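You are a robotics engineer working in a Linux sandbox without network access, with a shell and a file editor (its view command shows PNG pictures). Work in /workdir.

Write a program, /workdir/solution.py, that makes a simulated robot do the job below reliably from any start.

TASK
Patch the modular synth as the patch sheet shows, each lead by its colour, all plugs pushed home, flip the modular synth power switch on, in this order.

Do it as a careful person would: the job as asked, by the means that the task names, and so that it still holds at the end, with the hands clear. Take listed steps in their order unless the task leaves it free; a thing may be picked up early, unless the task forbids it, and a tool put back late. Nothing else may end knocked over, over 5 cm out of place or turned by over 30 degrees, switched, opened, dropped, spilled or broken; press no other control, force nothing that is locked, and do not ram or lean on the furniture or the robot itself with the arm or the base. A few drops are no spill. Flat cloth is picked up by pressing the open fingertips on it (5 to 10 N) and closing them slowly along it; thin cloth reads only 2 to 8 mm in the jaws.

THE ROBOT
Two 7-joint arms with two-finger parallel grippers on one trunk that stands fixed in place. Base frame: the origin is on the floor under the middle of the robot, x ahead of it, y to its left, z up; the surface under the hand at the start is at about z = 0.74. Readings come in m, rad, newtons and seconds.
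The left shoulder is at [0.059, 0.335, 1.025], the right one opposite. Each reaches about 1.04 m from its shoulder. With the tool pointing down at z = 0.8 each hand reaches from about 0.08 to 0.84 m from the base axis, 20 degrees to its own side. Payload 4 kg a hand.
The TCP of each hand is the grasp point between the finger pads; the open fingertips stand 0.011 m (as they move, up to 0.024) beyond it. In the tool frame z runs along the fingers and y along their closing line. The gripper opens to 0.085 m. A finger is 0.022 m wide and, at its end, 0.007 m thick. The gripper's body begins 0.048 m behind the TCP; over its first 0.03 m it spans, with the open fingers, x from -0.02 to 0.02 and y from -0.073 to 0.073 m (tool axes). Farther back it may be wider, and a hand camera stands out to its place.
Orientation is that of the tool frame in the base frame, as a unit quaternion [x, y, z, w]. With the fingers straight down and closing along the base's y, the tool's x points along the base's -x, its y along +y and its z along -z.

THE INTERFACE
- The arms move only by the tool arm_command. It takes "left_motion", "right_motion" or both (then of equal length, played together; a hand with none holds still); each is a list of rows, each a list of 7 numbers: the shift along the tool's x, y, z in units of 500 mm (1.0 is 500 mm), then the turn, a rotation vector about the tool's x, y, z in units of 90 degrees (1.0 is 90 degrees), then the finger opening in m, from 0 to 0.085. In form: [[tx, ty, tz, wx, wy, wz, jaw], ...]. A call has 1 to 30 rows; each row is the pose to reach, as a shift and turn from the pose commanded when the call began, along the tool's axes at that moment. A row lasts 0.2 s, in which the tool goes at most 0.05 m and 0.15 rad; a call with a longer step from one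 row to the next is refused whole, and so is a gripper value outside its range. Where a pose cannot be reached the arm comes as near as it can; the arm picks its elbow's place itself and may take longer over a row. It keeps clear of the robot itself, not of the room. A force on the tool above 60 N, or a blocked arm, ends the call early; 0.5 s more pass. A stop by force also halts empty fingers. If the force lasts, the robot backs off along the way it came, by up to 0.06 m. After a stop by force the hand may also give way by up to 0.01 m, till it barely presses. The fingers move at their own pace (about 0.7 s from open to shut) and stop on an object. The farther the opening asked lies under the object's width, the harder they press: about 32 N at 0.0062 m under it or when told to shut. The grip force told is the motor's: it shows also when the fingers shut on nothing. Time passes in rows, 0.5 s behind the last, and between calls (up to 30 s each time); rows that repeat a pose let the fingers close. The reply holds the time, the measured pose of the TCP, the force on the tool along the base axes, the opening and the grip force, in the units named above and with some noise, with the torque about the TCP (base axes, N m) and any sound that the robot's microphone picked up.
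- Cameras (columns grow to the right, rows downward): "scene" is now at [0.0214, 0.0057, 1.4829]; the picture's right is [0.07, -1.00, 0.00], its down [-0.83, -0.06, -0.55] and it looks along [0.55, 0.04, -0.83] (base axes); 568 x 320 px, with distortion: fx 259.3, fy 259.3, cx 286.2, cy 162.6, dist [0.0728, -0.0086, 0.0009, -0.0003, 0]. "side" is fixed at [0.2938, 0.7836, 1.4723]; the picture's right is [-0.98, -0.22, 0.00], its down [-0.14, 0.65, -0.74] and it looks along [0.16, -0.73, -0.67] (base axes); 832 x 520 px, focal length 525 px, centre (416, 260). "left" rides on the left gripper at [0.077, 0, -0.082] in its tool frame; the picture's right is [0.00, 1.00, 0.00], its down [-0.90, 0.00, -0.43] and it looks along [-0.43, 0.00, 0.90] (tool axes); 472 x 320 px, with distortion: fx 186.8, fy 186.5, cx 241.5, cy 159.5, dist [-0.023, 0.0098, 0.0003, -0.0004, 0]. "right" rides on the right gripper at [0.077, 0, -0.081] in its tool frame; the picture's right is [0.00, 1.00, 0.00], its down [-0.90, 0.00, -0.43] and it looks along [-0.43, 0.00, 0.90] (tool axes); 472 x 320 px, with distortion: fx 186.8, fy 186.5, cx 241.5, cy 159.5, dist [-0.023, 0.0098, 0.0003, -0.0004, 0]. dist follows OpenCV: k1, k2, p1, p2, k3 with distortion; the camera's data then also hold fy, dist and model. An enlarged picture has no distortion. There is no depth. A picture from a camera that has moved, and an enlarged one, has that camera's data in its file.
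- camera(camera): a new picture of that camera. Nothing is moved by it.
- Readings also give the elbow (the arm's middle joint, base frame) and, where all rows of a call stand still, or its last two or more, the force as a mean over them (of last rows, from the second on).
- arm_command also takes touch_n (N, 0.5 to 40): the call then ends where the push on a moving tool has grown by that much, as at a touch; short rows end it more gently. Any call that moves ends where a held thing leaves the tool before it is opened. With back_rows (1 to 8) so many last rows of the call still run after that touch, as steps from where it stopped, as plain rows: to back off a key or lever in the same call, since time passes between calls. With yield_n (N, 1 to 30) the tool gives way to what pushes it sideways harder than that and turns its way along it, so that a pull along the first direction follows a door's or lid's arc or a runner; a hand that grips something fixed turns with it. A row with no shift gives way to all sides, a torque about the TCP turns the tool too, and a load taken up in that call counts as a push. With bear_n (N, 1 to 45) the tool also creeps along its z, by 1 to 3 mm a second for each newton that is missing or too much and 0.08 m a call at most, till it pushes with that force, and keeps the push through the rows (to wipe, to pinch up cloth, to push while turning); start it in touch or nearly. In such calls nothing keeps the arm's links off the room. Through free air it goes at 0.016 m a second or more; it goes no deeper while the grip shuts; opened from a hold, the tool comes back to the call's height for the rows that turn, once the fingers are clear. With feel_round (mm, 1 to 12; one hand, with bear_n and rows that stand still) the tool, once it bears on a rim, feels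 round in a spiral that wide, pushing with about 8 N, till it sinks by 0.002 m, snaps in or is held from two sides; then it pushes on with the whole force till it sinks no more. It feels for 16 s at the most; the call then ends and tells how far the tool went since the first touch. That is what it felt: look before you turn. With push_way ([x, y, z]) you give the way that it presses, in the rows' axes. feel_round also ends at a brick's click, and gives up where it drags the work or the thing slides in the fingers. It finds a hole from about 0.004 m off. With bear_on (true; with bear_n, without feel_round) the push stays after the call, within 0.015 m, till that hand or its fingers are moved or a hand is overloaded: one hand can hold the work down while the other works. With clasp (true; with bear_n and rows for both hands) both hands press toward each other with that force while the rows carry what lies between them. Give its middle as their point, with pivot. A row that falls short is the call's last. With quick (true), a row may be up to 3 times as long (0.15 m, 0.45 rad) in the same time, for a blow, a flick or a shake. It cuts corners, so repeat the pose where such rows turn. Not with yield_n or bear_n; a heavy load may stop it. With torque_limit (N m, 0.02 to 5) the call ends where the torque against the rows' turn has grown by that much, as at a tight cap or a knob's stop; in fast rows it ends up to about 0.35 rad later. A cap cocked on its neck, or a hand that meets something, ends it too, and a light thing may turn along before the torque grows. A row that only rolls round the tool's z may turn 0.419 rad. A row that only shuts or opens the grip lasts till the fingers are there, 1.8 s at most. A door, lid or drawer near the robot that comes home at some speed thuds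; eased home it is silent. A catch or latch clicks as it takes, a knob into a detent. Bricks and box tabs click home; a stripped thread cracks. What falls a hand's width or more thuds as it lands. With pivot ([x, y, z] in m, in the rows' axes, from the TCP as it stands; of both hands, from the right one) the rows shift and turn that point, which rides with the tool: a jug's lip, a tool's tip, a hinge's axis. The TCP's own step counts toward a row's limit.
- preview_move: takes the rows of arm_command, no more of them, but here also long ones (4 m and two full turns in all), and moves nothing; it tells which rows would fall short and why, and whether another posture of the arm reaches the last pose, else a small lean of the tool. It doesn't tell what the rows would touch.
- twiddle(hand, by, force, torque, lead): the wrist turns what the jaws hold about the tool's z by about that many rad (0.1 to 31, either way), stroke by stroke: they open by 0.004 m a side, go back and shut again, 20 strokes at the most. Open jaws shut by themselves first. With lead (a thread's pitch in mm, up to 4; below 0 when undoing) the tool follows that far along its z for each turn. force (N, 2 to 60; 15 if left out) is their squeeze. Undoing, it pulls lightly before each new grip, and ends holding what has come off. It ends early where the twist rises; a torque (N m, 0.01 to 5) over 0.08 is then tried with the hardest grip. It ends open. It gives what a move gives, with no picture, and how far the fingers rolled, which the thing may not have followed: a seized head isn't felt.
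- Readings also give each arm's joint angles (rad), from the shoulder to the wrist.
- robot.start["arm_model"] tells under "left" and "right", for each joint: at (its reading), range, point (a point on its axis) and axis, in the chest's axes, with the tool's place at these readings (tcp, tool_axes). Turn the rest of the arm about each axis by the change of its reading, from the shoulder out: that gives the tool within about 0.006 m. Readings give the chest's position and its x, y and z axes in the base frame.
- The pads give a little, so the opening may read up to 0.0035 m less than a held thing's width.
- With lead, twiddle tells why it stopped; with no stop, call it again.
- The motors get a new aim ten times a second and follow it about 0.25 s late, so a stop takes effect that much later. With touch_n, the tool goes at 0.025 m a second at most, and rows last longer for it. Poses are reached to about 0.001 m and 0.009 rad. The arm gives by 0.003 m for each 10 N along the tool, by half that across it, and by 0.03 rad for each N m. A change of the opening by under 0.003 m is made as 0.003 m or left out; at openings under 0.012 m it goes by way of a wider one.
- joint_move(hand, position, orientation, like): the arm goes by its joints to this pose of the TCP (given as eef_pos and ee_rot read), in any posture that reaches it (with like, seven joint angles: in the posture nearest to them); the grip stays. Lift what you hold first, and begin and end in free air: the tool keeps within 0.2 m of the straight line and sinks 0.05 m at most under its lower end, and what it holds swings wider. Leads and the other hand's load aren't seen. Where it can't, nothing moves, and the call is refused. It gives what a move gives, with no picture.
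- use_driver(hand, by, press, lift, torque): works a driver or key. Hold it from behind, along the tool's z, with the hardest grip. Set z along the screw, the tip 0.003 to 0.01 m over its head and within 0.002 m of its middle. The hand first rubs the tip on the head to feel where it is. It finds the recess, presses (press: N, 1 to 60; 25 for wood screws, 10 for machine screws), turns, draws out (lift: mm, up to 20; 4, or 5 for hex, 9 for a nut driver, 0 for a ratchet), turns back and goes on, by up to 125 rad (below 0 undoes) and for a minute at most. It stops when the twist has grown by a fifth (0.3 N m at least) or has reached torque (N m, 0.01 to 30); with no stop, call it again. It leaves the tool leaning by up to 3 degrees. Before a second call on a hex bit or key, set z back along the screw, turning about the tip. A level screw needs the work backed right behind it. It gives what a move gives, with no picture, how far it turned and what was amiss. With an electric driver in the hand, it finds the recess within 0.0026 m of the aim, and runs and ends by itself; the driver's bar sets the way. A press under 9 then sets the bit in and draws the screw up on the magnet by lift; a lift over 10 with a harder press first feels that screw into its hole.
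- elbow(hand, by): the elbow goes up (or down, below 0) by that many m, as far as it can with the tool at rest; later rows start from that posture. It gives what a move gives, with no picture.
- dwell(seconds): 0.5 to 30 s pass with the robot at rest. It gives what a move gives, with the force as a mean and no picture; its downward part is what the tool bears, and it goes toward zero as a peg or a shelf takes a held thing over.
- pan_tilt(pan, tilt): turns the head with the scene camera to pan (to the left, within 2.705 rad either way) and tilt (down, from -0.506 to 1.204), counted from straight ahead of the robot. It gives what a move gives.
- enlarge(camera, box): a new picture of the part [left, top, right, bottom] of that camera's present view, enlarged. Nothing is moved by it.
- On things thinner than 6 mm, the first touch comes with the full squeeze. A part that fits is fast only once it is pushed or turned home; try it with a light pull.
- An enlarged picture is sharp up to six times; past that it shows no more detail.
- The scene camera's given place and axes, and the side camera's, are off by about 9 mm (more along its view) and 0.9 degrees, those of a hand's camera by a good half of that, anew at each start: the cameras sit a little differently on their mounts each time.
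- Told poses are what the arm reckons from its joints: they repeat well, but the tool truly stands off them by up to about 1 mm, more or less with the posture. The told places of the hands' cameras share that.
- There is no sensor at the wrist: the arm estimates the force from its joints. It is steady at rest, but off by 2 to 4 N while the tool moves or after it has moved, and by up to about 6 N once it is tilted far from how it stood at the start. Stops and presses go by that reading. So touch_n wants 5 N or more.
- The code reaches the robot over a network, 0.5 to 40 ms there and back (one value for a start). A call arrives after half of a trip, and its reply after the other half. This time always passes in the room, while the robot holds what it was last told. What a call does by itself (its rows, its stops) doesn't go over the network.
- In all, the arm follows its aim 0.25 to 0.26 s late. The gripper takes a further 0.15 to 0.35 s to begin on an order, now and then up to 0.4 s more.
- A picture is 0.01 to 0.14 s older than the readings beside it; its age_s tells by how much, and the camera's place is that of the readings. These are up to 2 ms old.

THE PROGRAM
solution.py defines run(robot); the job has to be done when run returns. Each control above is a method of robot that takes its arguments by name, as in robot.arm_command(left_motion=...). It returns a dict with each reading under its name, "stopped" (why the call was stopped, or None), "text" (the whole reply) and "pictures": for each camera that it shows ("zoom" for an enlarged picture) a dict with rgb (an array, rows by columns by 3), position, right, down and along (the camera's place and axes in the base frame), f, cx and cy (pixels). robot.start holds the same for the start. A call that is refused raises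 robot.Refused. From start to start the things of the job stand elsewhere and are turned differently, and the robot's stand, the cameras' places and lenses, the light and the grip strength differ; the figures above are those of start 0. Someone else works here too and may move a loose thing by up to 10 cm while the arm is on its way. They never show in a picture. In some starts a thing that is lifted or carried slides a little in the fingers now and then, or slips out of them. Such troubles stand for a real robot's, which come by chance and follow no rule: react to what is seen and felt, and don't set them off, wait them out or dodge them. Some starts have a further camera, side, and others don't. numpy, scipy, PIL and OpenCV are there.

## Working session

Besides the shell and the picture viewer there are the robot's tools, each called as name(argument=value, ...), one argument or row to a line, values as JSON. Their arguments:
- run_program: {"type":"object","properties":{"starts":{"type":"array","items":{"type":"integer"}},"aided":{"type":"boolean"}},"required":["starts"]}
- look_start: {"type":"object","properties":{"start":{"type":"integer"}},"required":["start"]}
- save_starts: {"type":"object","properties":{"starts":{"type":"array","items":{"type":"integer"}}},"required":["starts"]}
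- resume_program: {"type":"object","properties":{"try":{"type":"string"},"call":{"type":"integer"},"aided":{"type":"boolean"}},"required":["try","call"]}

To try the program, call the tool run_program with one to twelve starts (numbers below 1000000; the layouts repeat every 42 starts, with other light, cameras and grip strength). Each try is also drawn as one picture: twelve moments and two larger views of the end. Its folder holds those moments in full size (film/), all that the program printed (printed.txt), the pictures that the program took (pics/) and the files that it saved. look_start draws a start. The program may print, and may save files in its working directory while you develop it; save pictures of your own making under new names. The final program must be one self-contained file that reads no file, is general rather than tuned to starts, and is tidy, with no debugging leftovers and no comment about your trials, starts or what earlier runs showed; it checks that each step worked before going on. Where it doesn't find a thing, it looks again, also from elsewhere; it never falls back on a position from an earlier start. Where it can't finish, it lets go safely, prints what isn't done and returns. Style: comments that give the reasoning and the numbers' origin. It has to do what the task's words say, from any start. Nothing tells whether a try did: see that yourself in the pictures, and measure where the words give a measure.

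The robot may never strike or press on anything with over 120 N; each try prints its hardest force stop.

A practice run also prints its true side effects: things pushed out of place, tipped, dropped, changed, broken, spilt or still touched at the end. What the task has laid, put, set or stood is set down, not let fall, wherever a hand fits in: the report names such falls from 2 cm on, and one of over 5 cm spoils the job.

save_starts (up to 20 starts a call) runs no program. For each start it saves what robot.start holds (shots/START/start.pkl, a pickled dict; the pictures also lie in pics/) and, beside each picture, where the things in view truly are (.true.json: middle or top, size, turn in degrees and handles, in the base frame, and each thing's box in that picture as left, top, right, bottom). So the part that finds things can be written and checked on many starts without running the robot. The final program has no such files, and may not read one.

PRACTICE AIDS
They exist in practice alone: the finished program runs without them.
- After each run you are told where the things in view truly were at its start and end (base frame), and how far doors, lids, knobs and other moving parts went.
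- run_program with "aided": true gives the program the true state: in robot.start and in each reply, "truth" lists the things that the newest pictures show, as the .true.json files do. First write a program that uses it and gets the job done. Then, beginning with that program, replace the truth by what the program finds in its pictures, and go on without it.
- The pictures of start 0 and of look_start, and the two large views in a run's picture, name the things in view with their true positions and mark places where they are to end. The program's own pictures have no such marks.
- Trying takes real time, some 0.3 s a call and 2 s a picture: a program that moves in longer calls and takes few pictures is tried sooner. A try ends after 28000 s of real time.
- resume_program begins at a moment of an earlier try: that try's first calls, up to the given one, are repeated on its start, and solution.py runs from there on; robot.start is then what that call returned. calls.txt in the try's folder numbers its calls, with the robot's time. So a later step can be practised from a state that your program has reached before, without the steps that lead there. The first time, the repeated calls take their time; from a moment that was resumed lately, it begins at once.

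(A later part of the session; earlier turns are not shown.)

View /workdir/v/a.png

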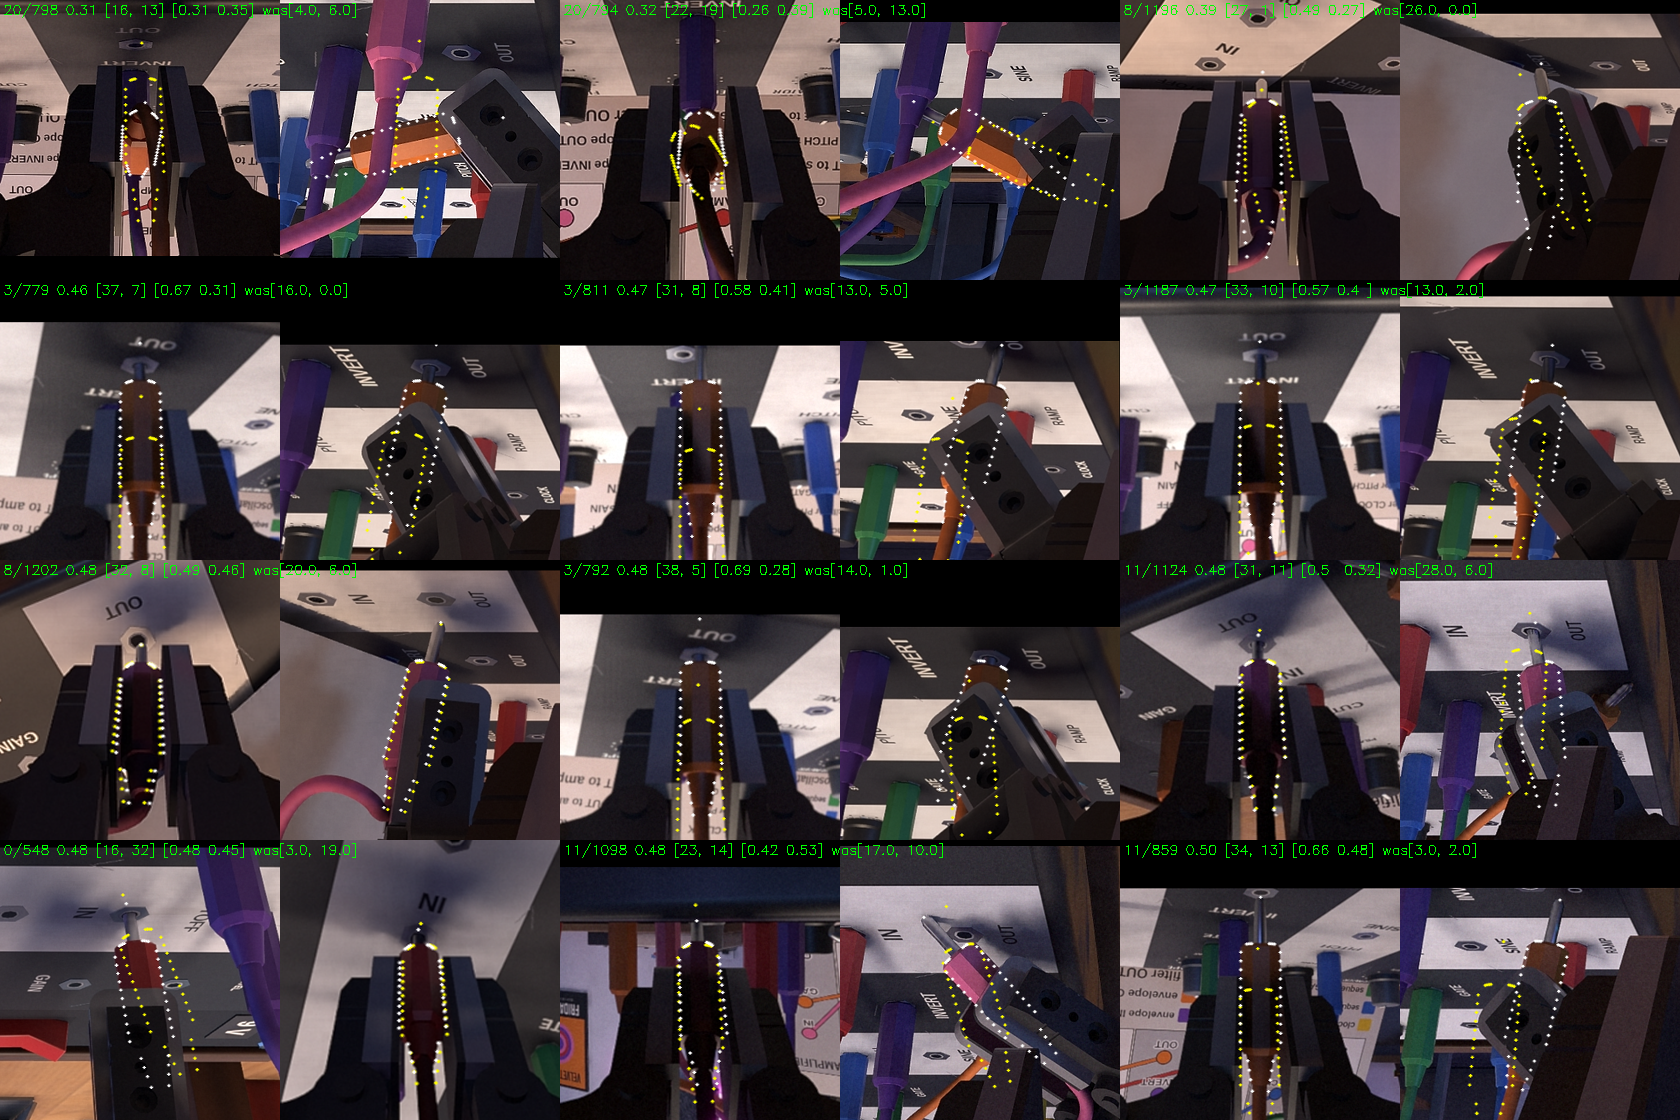

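```bash
cd /workdir && ls && wc -l src/*.py
```

```text
__pycache__
base.py
build.sh
cal.pkl
cam.py
cases.py
cases023.pkl
dev.py
fake.py
mont.py
mt.py
pics
resume.sh
runs
shots
show.py
sm.py
solution.py
src
src_v1
src_v2
src_v3
start0
stats.pkl
t1.py
t10.py
t11.py
t12.py
t13.py
t14.py
t15.py
t15b.py
t16.py
t17.py
t18.py
t19.py
t2.py
t20.py
t21.py
t22.py
t3.py
t30.py
t31.py
t32.py
t33.py
t34.py
t35.py
t4.py
t5.py
t6.py
t7.py
t8.py
t9.py
tt.py
v
x1.py
x2.py
x5.npy
x_job.py
x_test.py
    52 src/00_head.py
    56 src/05_dev.py
    57 src/10_math.py
    79 src/20_kin.py
   161 src/30_room.py
   211 src/40_hand.py
   215 src/50_view.py
    75 src/55_sheet.py
   211 src/60_plug.py
    65 src/70_eyes.py
   124 src/72_survey.py
    65 src/75_grips.py
   152 src/78_sight.py
   453 src/80_lead.py
   176 src/90_job.py
  2152 total
```

```bash
cd /workdir && cat src/00_head.py src/05_dev.py src/10_math.py src/50_view.py
```

```text
"""Patch the modular synth as its patch sheet shows, then switch it on."""

import copy
import itertools
from collections import Counter, namedtuple
from functools import cached_property

import cv2
import numpy as np
from scipy import ndimage
from scipy.optimize import least_squares, linear_sum_assignment
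from scipy.spatial.distance import cdist
from scipy.spatial.transform import Rotation

TABLE_Z = 0.74          # as given; replaced by the panel's measured height less PANEL_HEIGHT
JOINT_MARGIN = 0.08     # rad kept from every joint's end
TRIES = 6               # troubles borne with one lead before it is given up

# The synth's make, in m, in panel axes: u to the right, v away from the player, w up,
# from the middle of the third module's face plate.
PITCH = 0.058                       # from module to module
ROWS = (0.012, -0.023, -0.058)      # v of the three jacks of a module
PLATE = (0.02875, 0.0835)           # half sides of a face plate; plates 0, 2 and 4 are white
PANEL_HEIGHT = 0.062                # over the table
CASE = [((-0.166, -0.089, -0.07), (0.268, 0.089, 0.0)),     # the box and its two wooden cheeks
        ((-0.166, -0.092, -0.07), (-0.151, 0.092, 0.005)), ((0.253, -0.092, -0.07), (0.268, 0.092, 0.005))]
KNOB_V, KNOB_HEIGHT, KNOB_RADIUS = 0.054, 0.022, 0.011
ROCKER, LAMP = (0.222, -0.031), (0.222, 0.02)

# The patch sheet: A3, leaning back on its stand. Its drawing has the panel's 6 x 3 jacks on a regular grid,
# given here in shares of its width (from the left) and height (from below).
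SHEET = (0.417, 0.297)
SHEET_LEAN = np.radians(30)
SHEET_COLUMNS = 0.107 + 0.1562 * np.arange(6)
SHEET_ROWS = 0.702 - 0.14 * np.arange(3)

# A plug, measured from its foot, where the pin leaves the eight-sided body.
PIN, BODY, RELIEF = 0.014, 0.03, 0.008
PIN_RADIUS, PLUG_RADIUS = 0.00175, 0.0056
CABLE = 0.29

# Tints (see View.tints) of the colours that leads come in, and of what lies behind them.
COLOURS = {"red": (0.74, 0.36), "orange": (0.44, 0.83), "yellow": (0.12, 0.8), "green": (-0.47, 0.08),
           "blue": (-0.29, -0.66), "purple": (0.31, -0.46), "pink": (0.49, 0.0)}
BACKDROPS = {"wood": (0.21, 0.42), "dim room": (0.03, -0.36)}
WARMER = np.array([0.38, 0.92])     # the way a tint shifts from the room's bluish light to the lamp's


class Trouble(Exception):
    """A step did not work out; the caller may try another way."""


import pickle, base64, zlib
LOG = [0, 0, 0]
N_LEADS = 7
STATE = None
PINS = []
def log(*things):
  with open("log.txt", "a") as f:
    with np.printoptions(precision=4, suppress=True, linewidth=200):
        print(f"[{LOG[0]:.0f}s c{LOG[2]} f{LOG[1]}]", *[round(float(t), 4) if isinstance(t, (float, np.floating)) else t for t in things], file=f)
def shot(views, plug):
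    LOG[1] += 1
    ims = []
    for v in views:
        im = v.rgb[..., ::-1].copy()
        for p in v.project(np.vstack([plug_rims(v, plug)[0], plug.at(PIN)])):
            cv2.circle(im, tuple(np.clip(np.round(p * 16), -9e4, 9e4).astype(int).tolist()), 14, (255, 255, 255), -1, cv2.LINE_AA, 4)
        ims.append(im)
    cv2.imwrite(f"fit{LOG[1]:03d}.jpg", np.hstack(ims))
class Counted:
    def __init__(s, robot):
        s.r, s.Refused, s.start = robot, robot.Refused, dict(robot.start)
        if STATE:
            s.state = pickle.loads(zlib.decompress(base64.b64decode(STATE)))
            LOG[2] = s.state["call"]
            s.start = dict(s.state["reading"], arm_model=robot.start["arm_model"], pictures={
                k: dict(v, rgb=np.zeros((v["size"][1], v["size"][0], 3), np.uint8)) for k, v in s.state["lenses"].items()})
    def __getattr__(s, name):
        def f(**k):
            out = getattr(s.r, name)(**k)
            LOG[2] += 1
            return out
        return f
def checkpoint(job, name):
    L = {}
    for k in job.eyes.lenses:
        v = job.eyes.lens(k)
        L[k] = dict(position=v.told.p, right=v.told.R[:, 0], down=v.told.R[:, 1], along=v.told.R[:, 2], f=v.f[0], fy=v.f[1],
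                    cx=v.middle[0] + .5, cy=v.middle[1] + .5, dist=v.dist, size=v.size)
    st = dict(call=LOG[2], lenses=L, reading={k: v for k, v in job.reading.items() if k not in ("pictures", "truth")},
              mounts=job.eyes.mounts, whites=job.eyes.whites, panel=(job.room.panel.origin, job.room.panel.yaw), sheet=job.room.sheet,
              plugged=job.room.plugged, patch=job.patch, home=job.home,
              hands={n: (tuple(h.aim), h.jaw, h.held and tuple(h.held)) for n, h in job.hands.items()})
    pickle.dump(st, open(f"state{LOG[2]:04d}_{name}.pkl", "wb"))
def restore(job):
    if not STATE:
        return False
    st = job.robot.state
    job.eyes.mounts, job.eyes.whites, job.patch = st["mounts"], st["whites"], st["patch"]
    job.room.panel, job.room.sheet, job.room.plugged = Panel(*st["panel"]), st["sheet"], st["plugged"]
    job.home = st.get("home", set(st["plugged"]))
    for n, (aim, jaw, held) in st["hands"].items():
        h = job.hands[n]
        h.aim, h.jaw, h.held = Pose(*aim), jaw, held and Plug(*held)
    return True


# ---------------------------------------------------------------- geometry

UP = np.array([0.0, 0.0, 1.0])
Pose = namedtuple("Pose", "p R")


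def norm(v):
    return np.linalg.norm(v, axis=-1)


def unit(v):
    v = np.asarray(v, float)
    return v / np.maximum(norm(v), 1e-12)[..., None]


def wrapped(angle):
    return (angle + np.pi) % (2 * np.pi) - np.pi


def rotation(vector):
    return Rotation.from_rotvec(np.array(vector, float)).as_matrix()


def turn_of(matrix):
    return Rotation.from_matrix(matrix).as_rotvec()


def orthonormal(matrix):
    return Rotation.from_matrix(matrix).as_matrix()


def level(heading):
    return np.array([np.cos(heading), np.sin(heading), 0.0])


def frame(z, x):
    """Axes with the given z and an x as near to the given one as can be."""
    z = unit(z)
    x = unit(x - z * (z @ x))
    return np.stack([x, np.cross(z, x), z], 1)


def attitude(heading, tilt):
    """Tool axes with the camera behind the fingers as seen along the heading, and the fingers
    swung from straight down towards the heading by tilt (above 0 the camera is the low side)."""
    ahead = level(heading)
    return frame(np.sin(tilt) * ahead - np.cos(tilt) * UP, -np.cos(tilt) * ahead - np.sin(tilt) * UP)


def shifted(pose, by):
    return Pose(pose.p + by, pose.R)


def between(a, b, share):
    return Pose(a.p + share * (b.p - a.p), a.R @ rotation(share * turn_of(a.R.T @ b.R)))


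# ---------------------------------------------------------------- pictures

class View:
    """A picture with its camera. mount is the error of that camera's told pose (shift and turn, own axes),
    white the colour that it gives to the white face plates."""

    def __init__(self, picture, camera, mount, white=(200, 200, 200)):
        self.rgb, self.camera, self.white = np.ascontiguousarray(picture["rgb"]), camera, np.array(white, np.float32)
        self.hidden = np.zeros(self.rgb.shape[:2], np.float32)
        self.told = Pose(np.array(picture["position"], float),
                         orthonormal(np.array([picture["right"], picture["down"], picture["along"]]).T))
        self.f = np.array([picture["f"], picture.get("fy", picture["f"])])
        self.middle = np.array([picture["cx"], picture["cy"]]) - 0.5     # array indices count pixel middles
        self.dist = np.array(picture.get("dist", np.zeros(5)), float)
        self.size = np.array(self.rgb.shape[1::-1])
        self.remount(mount)

    def remount(self, mount):
        self.p, self.R = self.told.p + self.told.R @ mount[:3], self.told.R @ rotation(mount[3:])

    def depth(self, points):
        return (points - self.p) @ self.R[:, 2]

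    def project(self, points):
        local = (np.asarray(points) - self.p) @ self.R
        x, y = np.moveaxis(np.clip(local[..., :2] / np.maximum(local[..., 2:], 1e-6), -2, 2), -1, 0)
        k1, k2, p1, p2, k3 = self.dist
        r = x * x + y * y
        g = 1 + r * (k1 + r * (k2 + r * k3))
        return self.middle + self.f * np.stack([x * g + 2 * p1 * x * y + p2 * (r + 2 * x * x),
                                                y * g + p1 * (r + 2 * y * y) + 2 * p2 * x * y], -1)

    def ray(self, pixels):
        pixels = np.asarray(pixels, float)
        flat = ((pixels - self.middle) / self.f).reshape(-1, 1, 2)
        flat = cv2.undistortPoints(flat, np.eye(3), self.dist).reshape(pixels.shape)
        return unit(np.concatenate([flat, np.ones_like(flat[..., :1])], -1) @ self.R.T)

    def on_level(self, pixels, z):
        rays = self.ray(pixels)
        return self.p + rays * (z - self.p[2]) / rays[..., 2:]

    def shows(self, points, border=0):
        pixels = self.project(points)
        return ((pixels >= border) & (pixels <= self.size - 1 - border)).all(-1) & (self.depth(points) > 0.02)

    def sample(self, points, image=None):
        """The image's values at a 2-d array of points in the room; 0 outside the picture."""
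        return lookup(self.rgb if image is None else image, self.project(points))

    def tints(self, rgb):
        """Red against green and yellow against blue, as logarithms: free of brightness and colour cast."""
        r, g, b = np.moveaxis(np.log((rgb + np.float32(5)) / (self.white + 5)), -1, 0)
        return np.stack([(r - g) / 2 ** 0.5, (r + g - 2 * b) / 6 ** 0.5], -1)

    def hide(self, corners):
        """Mark what lies behind the solid with these corners as unknown."""
        cv2.fillConvexPoly(self.hidden, cv2.convexHull(np.round(self.project(corners)).astype(np.int32)), 1)

    @cached_property
    def smooth(self):
        return cv2.GaussianBlur(self.rgb.astype(np.float32), (0, 0), 0.7)

    @cached_property
    def masks(self):
        """For each colour, from 0 to 1 at each pixel: is it nearer to that than to any other, to the backdrops and to grey?"""
        tints = self.tints(self.smooth)
        off = np.array([tint_distance(tints, tint) for tint in (*COLOURS.values(), *BACKDROPS.values())] + [norm(tints)])
        nearest, next_nearest = np.partition(off, 1, axis=0)[:2]
        leads = np.where(off > nearest, nearest, next_nearest) - off
        return dict(zip(COLOURS, (np.clip(0.5 + leads / 0.25, 0, 1) * np.clip(3 - off / 0.15, 0, 1)).astype(np.float32)))

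    def likeness(self, colour):
        """The mask, and at 0.7 what may be that colour in the shade: upright faces get less of the warm lamp
        than the panel does, so that pink passes for purple and orange for wood. In the dark all tints fade."""
        rgb, tint = cv2.GaussianBlur(self.smooth, (0, 0), 0.7), np.array(COLOURS[colour])
        bright = rgb.mean(-1)
        spread = 0.06 ** 2 * np.eye(2) + 0.2 ** 2 * np.outer(WARMER, WARMER) + 0.15 ** 2 * np.outer(tint, tint)
        off = self.tints(rgb) * (1 + 4 / (bright[..., None] + 3)) - (tint - 0.1 * WARMER)
        off = np.sqrt((off @ np.linalg.inv(spread) * off).sum(-1))
        shaded = np.clip(2.2 - 0.7 * off, 0, 1) * np.clip((0.7 - bright / self.white.mean()) / 0.15, 0, 1)
        return np.maximum(self.masks[colour], 0.7 * shaded).astype(np.float32)

    @cached_property
    def shades(self):
        """Logarithms of the colours, with brightness counting for a third: facets and shadows differ mostly in that."""
        logs = np.log(self.rgb + np.float32(12))
        return logs - 0.65 * logs.mean(-1, keepdims=True)

    def grain(self, blur):
        """The edges at that blur (pixels): their normals as vectors of the doubled angle, of length 1 where they are plain."""
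        smooth = cv2.GaussianBlur(self.shades, (0, 0), blur)
        down, right = np.gradient(smooth * 2.5 * blur, axis=(0, 1))     # so scaled, a step reads as its height
        doubled = np.stack([(right * right - down * down).sum(-1), (2 * right * down).sum(-1)], -1)
        return (doubled / (norm(doubled)[..., None] + 0.15 ** 2)).astype(np.float32)

    def scale(self, point):
        """Pixels a metre."""
        return self.f[0] / max(self.depth(point), 0.05)


def tint_distance(tints, tint):
    """Distance from a colour, which gloss may wash out and shade may deepen by a quarter."""
    tint = np.array(tint, np.float32)
    return norm(tints - np.clip(tints @ tint / (tint @ tint), 0.85, 1.25)[..., None] * tint)


def lookup(image, pixels, outside=0):
    pixels = pixels.astype(np.float32)
    return np.concatenate([cv2.remap(image, part[..., 0], part[..., 1], cv2.INTER_LINEAR, borderValue=outside)
                           for part in np.array_split(pixels, len(pixels) // 30000 + 1)])     # OpenCV's limit on rows


def falling_edges(image, pixels, normals, reach):
    """Along each normal, within reach pixels, the place where the image falls most steeply, and that slope."""
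    offsets = np.arange(-reach - 1, reach + 1.01, 0.25)
    tangents = normals[:, ::-1] * [1, -1]
    lines = pixels[:, None] + offsets[:, None] * normals[:, None]
    profile = np.mean([lookup(image, lines + k * tangents[:, None], np.nan) for k in (-1, 0, 1)], 0)
    slope = -4 * ndimage.gaussian_filter1d(profile, 3, axis=1, order=1, mode="nearest")
    row, best = np.arange(len(slope)), np.nan_to_num(slope[:, 3:-3]).argmax(1) + 3
    a, b, c = slope[row, best - 1], slope[row, best], slope[row, best + 1]
    found = offsets[best] + 0.125 * np.clip((a - c) / np.minimum(a - 2 * b + c, -1e-9), -1, 1)
    return pixels + np.nan_to_num(found)[:, None] * normals, np.where((b >= a) & (b >= c), b, 0)


def softened(misses, slack):
    """Misses for a least-squares fit in which those far beyond slack (false edges) hardly count."""
    return np.sign(misses) * slack * np.sqrt(np.log1p((misses / slack) ** 2))


def image_normals(view, points, tangents, outwards):
    pixels = view.project(points)
    along = unit(view.project(points + 0.001 * tangents) - pixels)
    normals = along[:, ::-1] * [1, -1]
    return pixels, normals * np.sign(((view.project(points + 0.001 * outwards) - pixels) * normals).sum(1))[:, None]


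# ---------------------------------------------------------------- the panel

def find_panel(view, near=None):
    """Rough place of the panel, from its stripes of three white and three dark plates; None if not in view.
    With near, only places within 50 mm and 8 degrees of that panel count."""
    step = 0.004
    grid = np.arange(-190, 190) * step
    bright = np.log(view.rgb.min(2) + np.float32(12))
    best, found = 0.55, None        # the white plates are over twice as bright as the dark ones
    for yaw in near.yaw + np.radians(np.arange(-8, 9, 2)) if near else np.radians(np.arange(-45, 46, 2.5)):
        trial = Panel((0.55, 0, TABLE_Z + PANEL_HEIGHT), yaw)
        points = trial.place(np.stack(np.broadcast_arrays(grid, grid[90:-90, None], 0), -1))
        patch = cv2.blur(view.sample(points, bright), (11, 12))
        at = {(c, j): np.roll(patch, (-j, -round((c - 2) * PITCH / step)), (0, 1)) for c in range(6) for j in (-28, -14, 0, 14, 28)}
        score = sum(np.min([at[c, j] for c in (0, 2, 4)], 0) - np.max([at[c, j] for c in (1, 3, 5)], 0) for j in (-14, 0, 14)) / 3
        score += 0.05 * sum(at[c, j] - at[c, 2 * j] for c in (0, 2, 4) for j in (-14, 14))
        for u in (-2 * PITCH, 3 * PITCH):
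            score[~view.shows(points + u * trial.axes[0], 4)] = 0
        if near:
            score[norm(points - near.origin) > 0.05] = 0
        if score.max() > best:
            best, found = score.max(), Panel(points[np.unravel_index(score.argmax(), score.shape)], yaw)
    return found


def plate_rims():
    """Points on the rims of the white plates and the way out of the plate there, in panel axes."""
    rims = [((c * PITCH + s * PLATE[0], t * PLATE[1], 0), (s, 0, 0))
            for c in (-2, 0, 2) for s in (-1, 1) for t in np.linspace(-0.88, 0.88, 23)]
    rims += [((c * PITCH + t * PLATE[0], s * PLATE[1], 0), (0, s, 0))
             for c in (-2, 0, 2) for s in (-1, 1) for t in np.linspace(-0.75, 0.75, 9)]
    return np.array(rims).transpose(1, 0, 2)


def seen_rims(view, panel, reach):
    """The plates' rims as the view shows them, sought within reach (m): their points, pixels and normals."""
    local, outwards = plate_rims()
    keep = view.shows(panel.place(local), 3)
    local, outwards = local[keep], outwards[keep] @ panel.axes
    if not len(local):
        return local, np.zeros((0, 2)), np.zeros((0, 2))
    points = panel.place(local)
    pixels, normals = image_normals(view, points, np.cross(outwards, UP), outwards)
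    reach = max(2.0, reach * view.f[0] / np.median(view.depth(points)))
    pixels, slope = falling_edges(view.rgb.min(2).astype(np.float32), pixels, normals, reach)
    keep = slope > max(4, 0.3 * np.percentile(slope, 80))
    return local[keep], pixels[keep], normals[keep]


def fit_panel(views, panel, mounts, reaches, panel_play=0.03, mount_play=0.012, lift_play=0.01):
    """Fit the panel to the rims in the views, and with it the errors of the cameras named in mounts; the plays
    (m) say how far each may be off. Gives the panel, the mounts and the share of rim points that agree."""
    names = list(mounts)
    first = x = np.concatenate([panel.origin, [panel.yaw], *(mounts[name] for name in names)])
    play = np.r_[panel_play, panel_play, min(lift_play, panel_play), 5 * panel_play, np.tile(mount_play * np.repeat([1, 1.7], 3), len(names))]

    def unpack(x):
        fitted = dict(zip(names, x[4:].reshape(-1, 6)))
        for view in views:
            if view.camera in fitted:
                view.remount(fitted[view.camera])
        return Panel(x[:3], x[3]), fitted

    def rim_misses(x):
        trial = unpack(x)[0]
        return np.concatenate([((view.project(trial.place(local)) - pixels) * normals).sum(1)
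                               for view, (local, pixels, normals) in zip(views, seen)])

    for reach in reaches:
        seen = [seen_rims(view, unpack(x)[0], reach) for view in views]
        x = least_squares(lambda x: np.r_[softened(rim_misses(x), max(0.6, reach * 200)), (x - first) / play],
                          x, x_scale=0.001, max_nfev=25).x
    panel, fitted = unpack(x)
    in_view = sum(view.shows(panel.place(plate_rims()[0]), 3).sum() for view in views)
    return panel, fitted, (abs(rim_misses(x)) < 1).sum() / max(in_view, 40)
```

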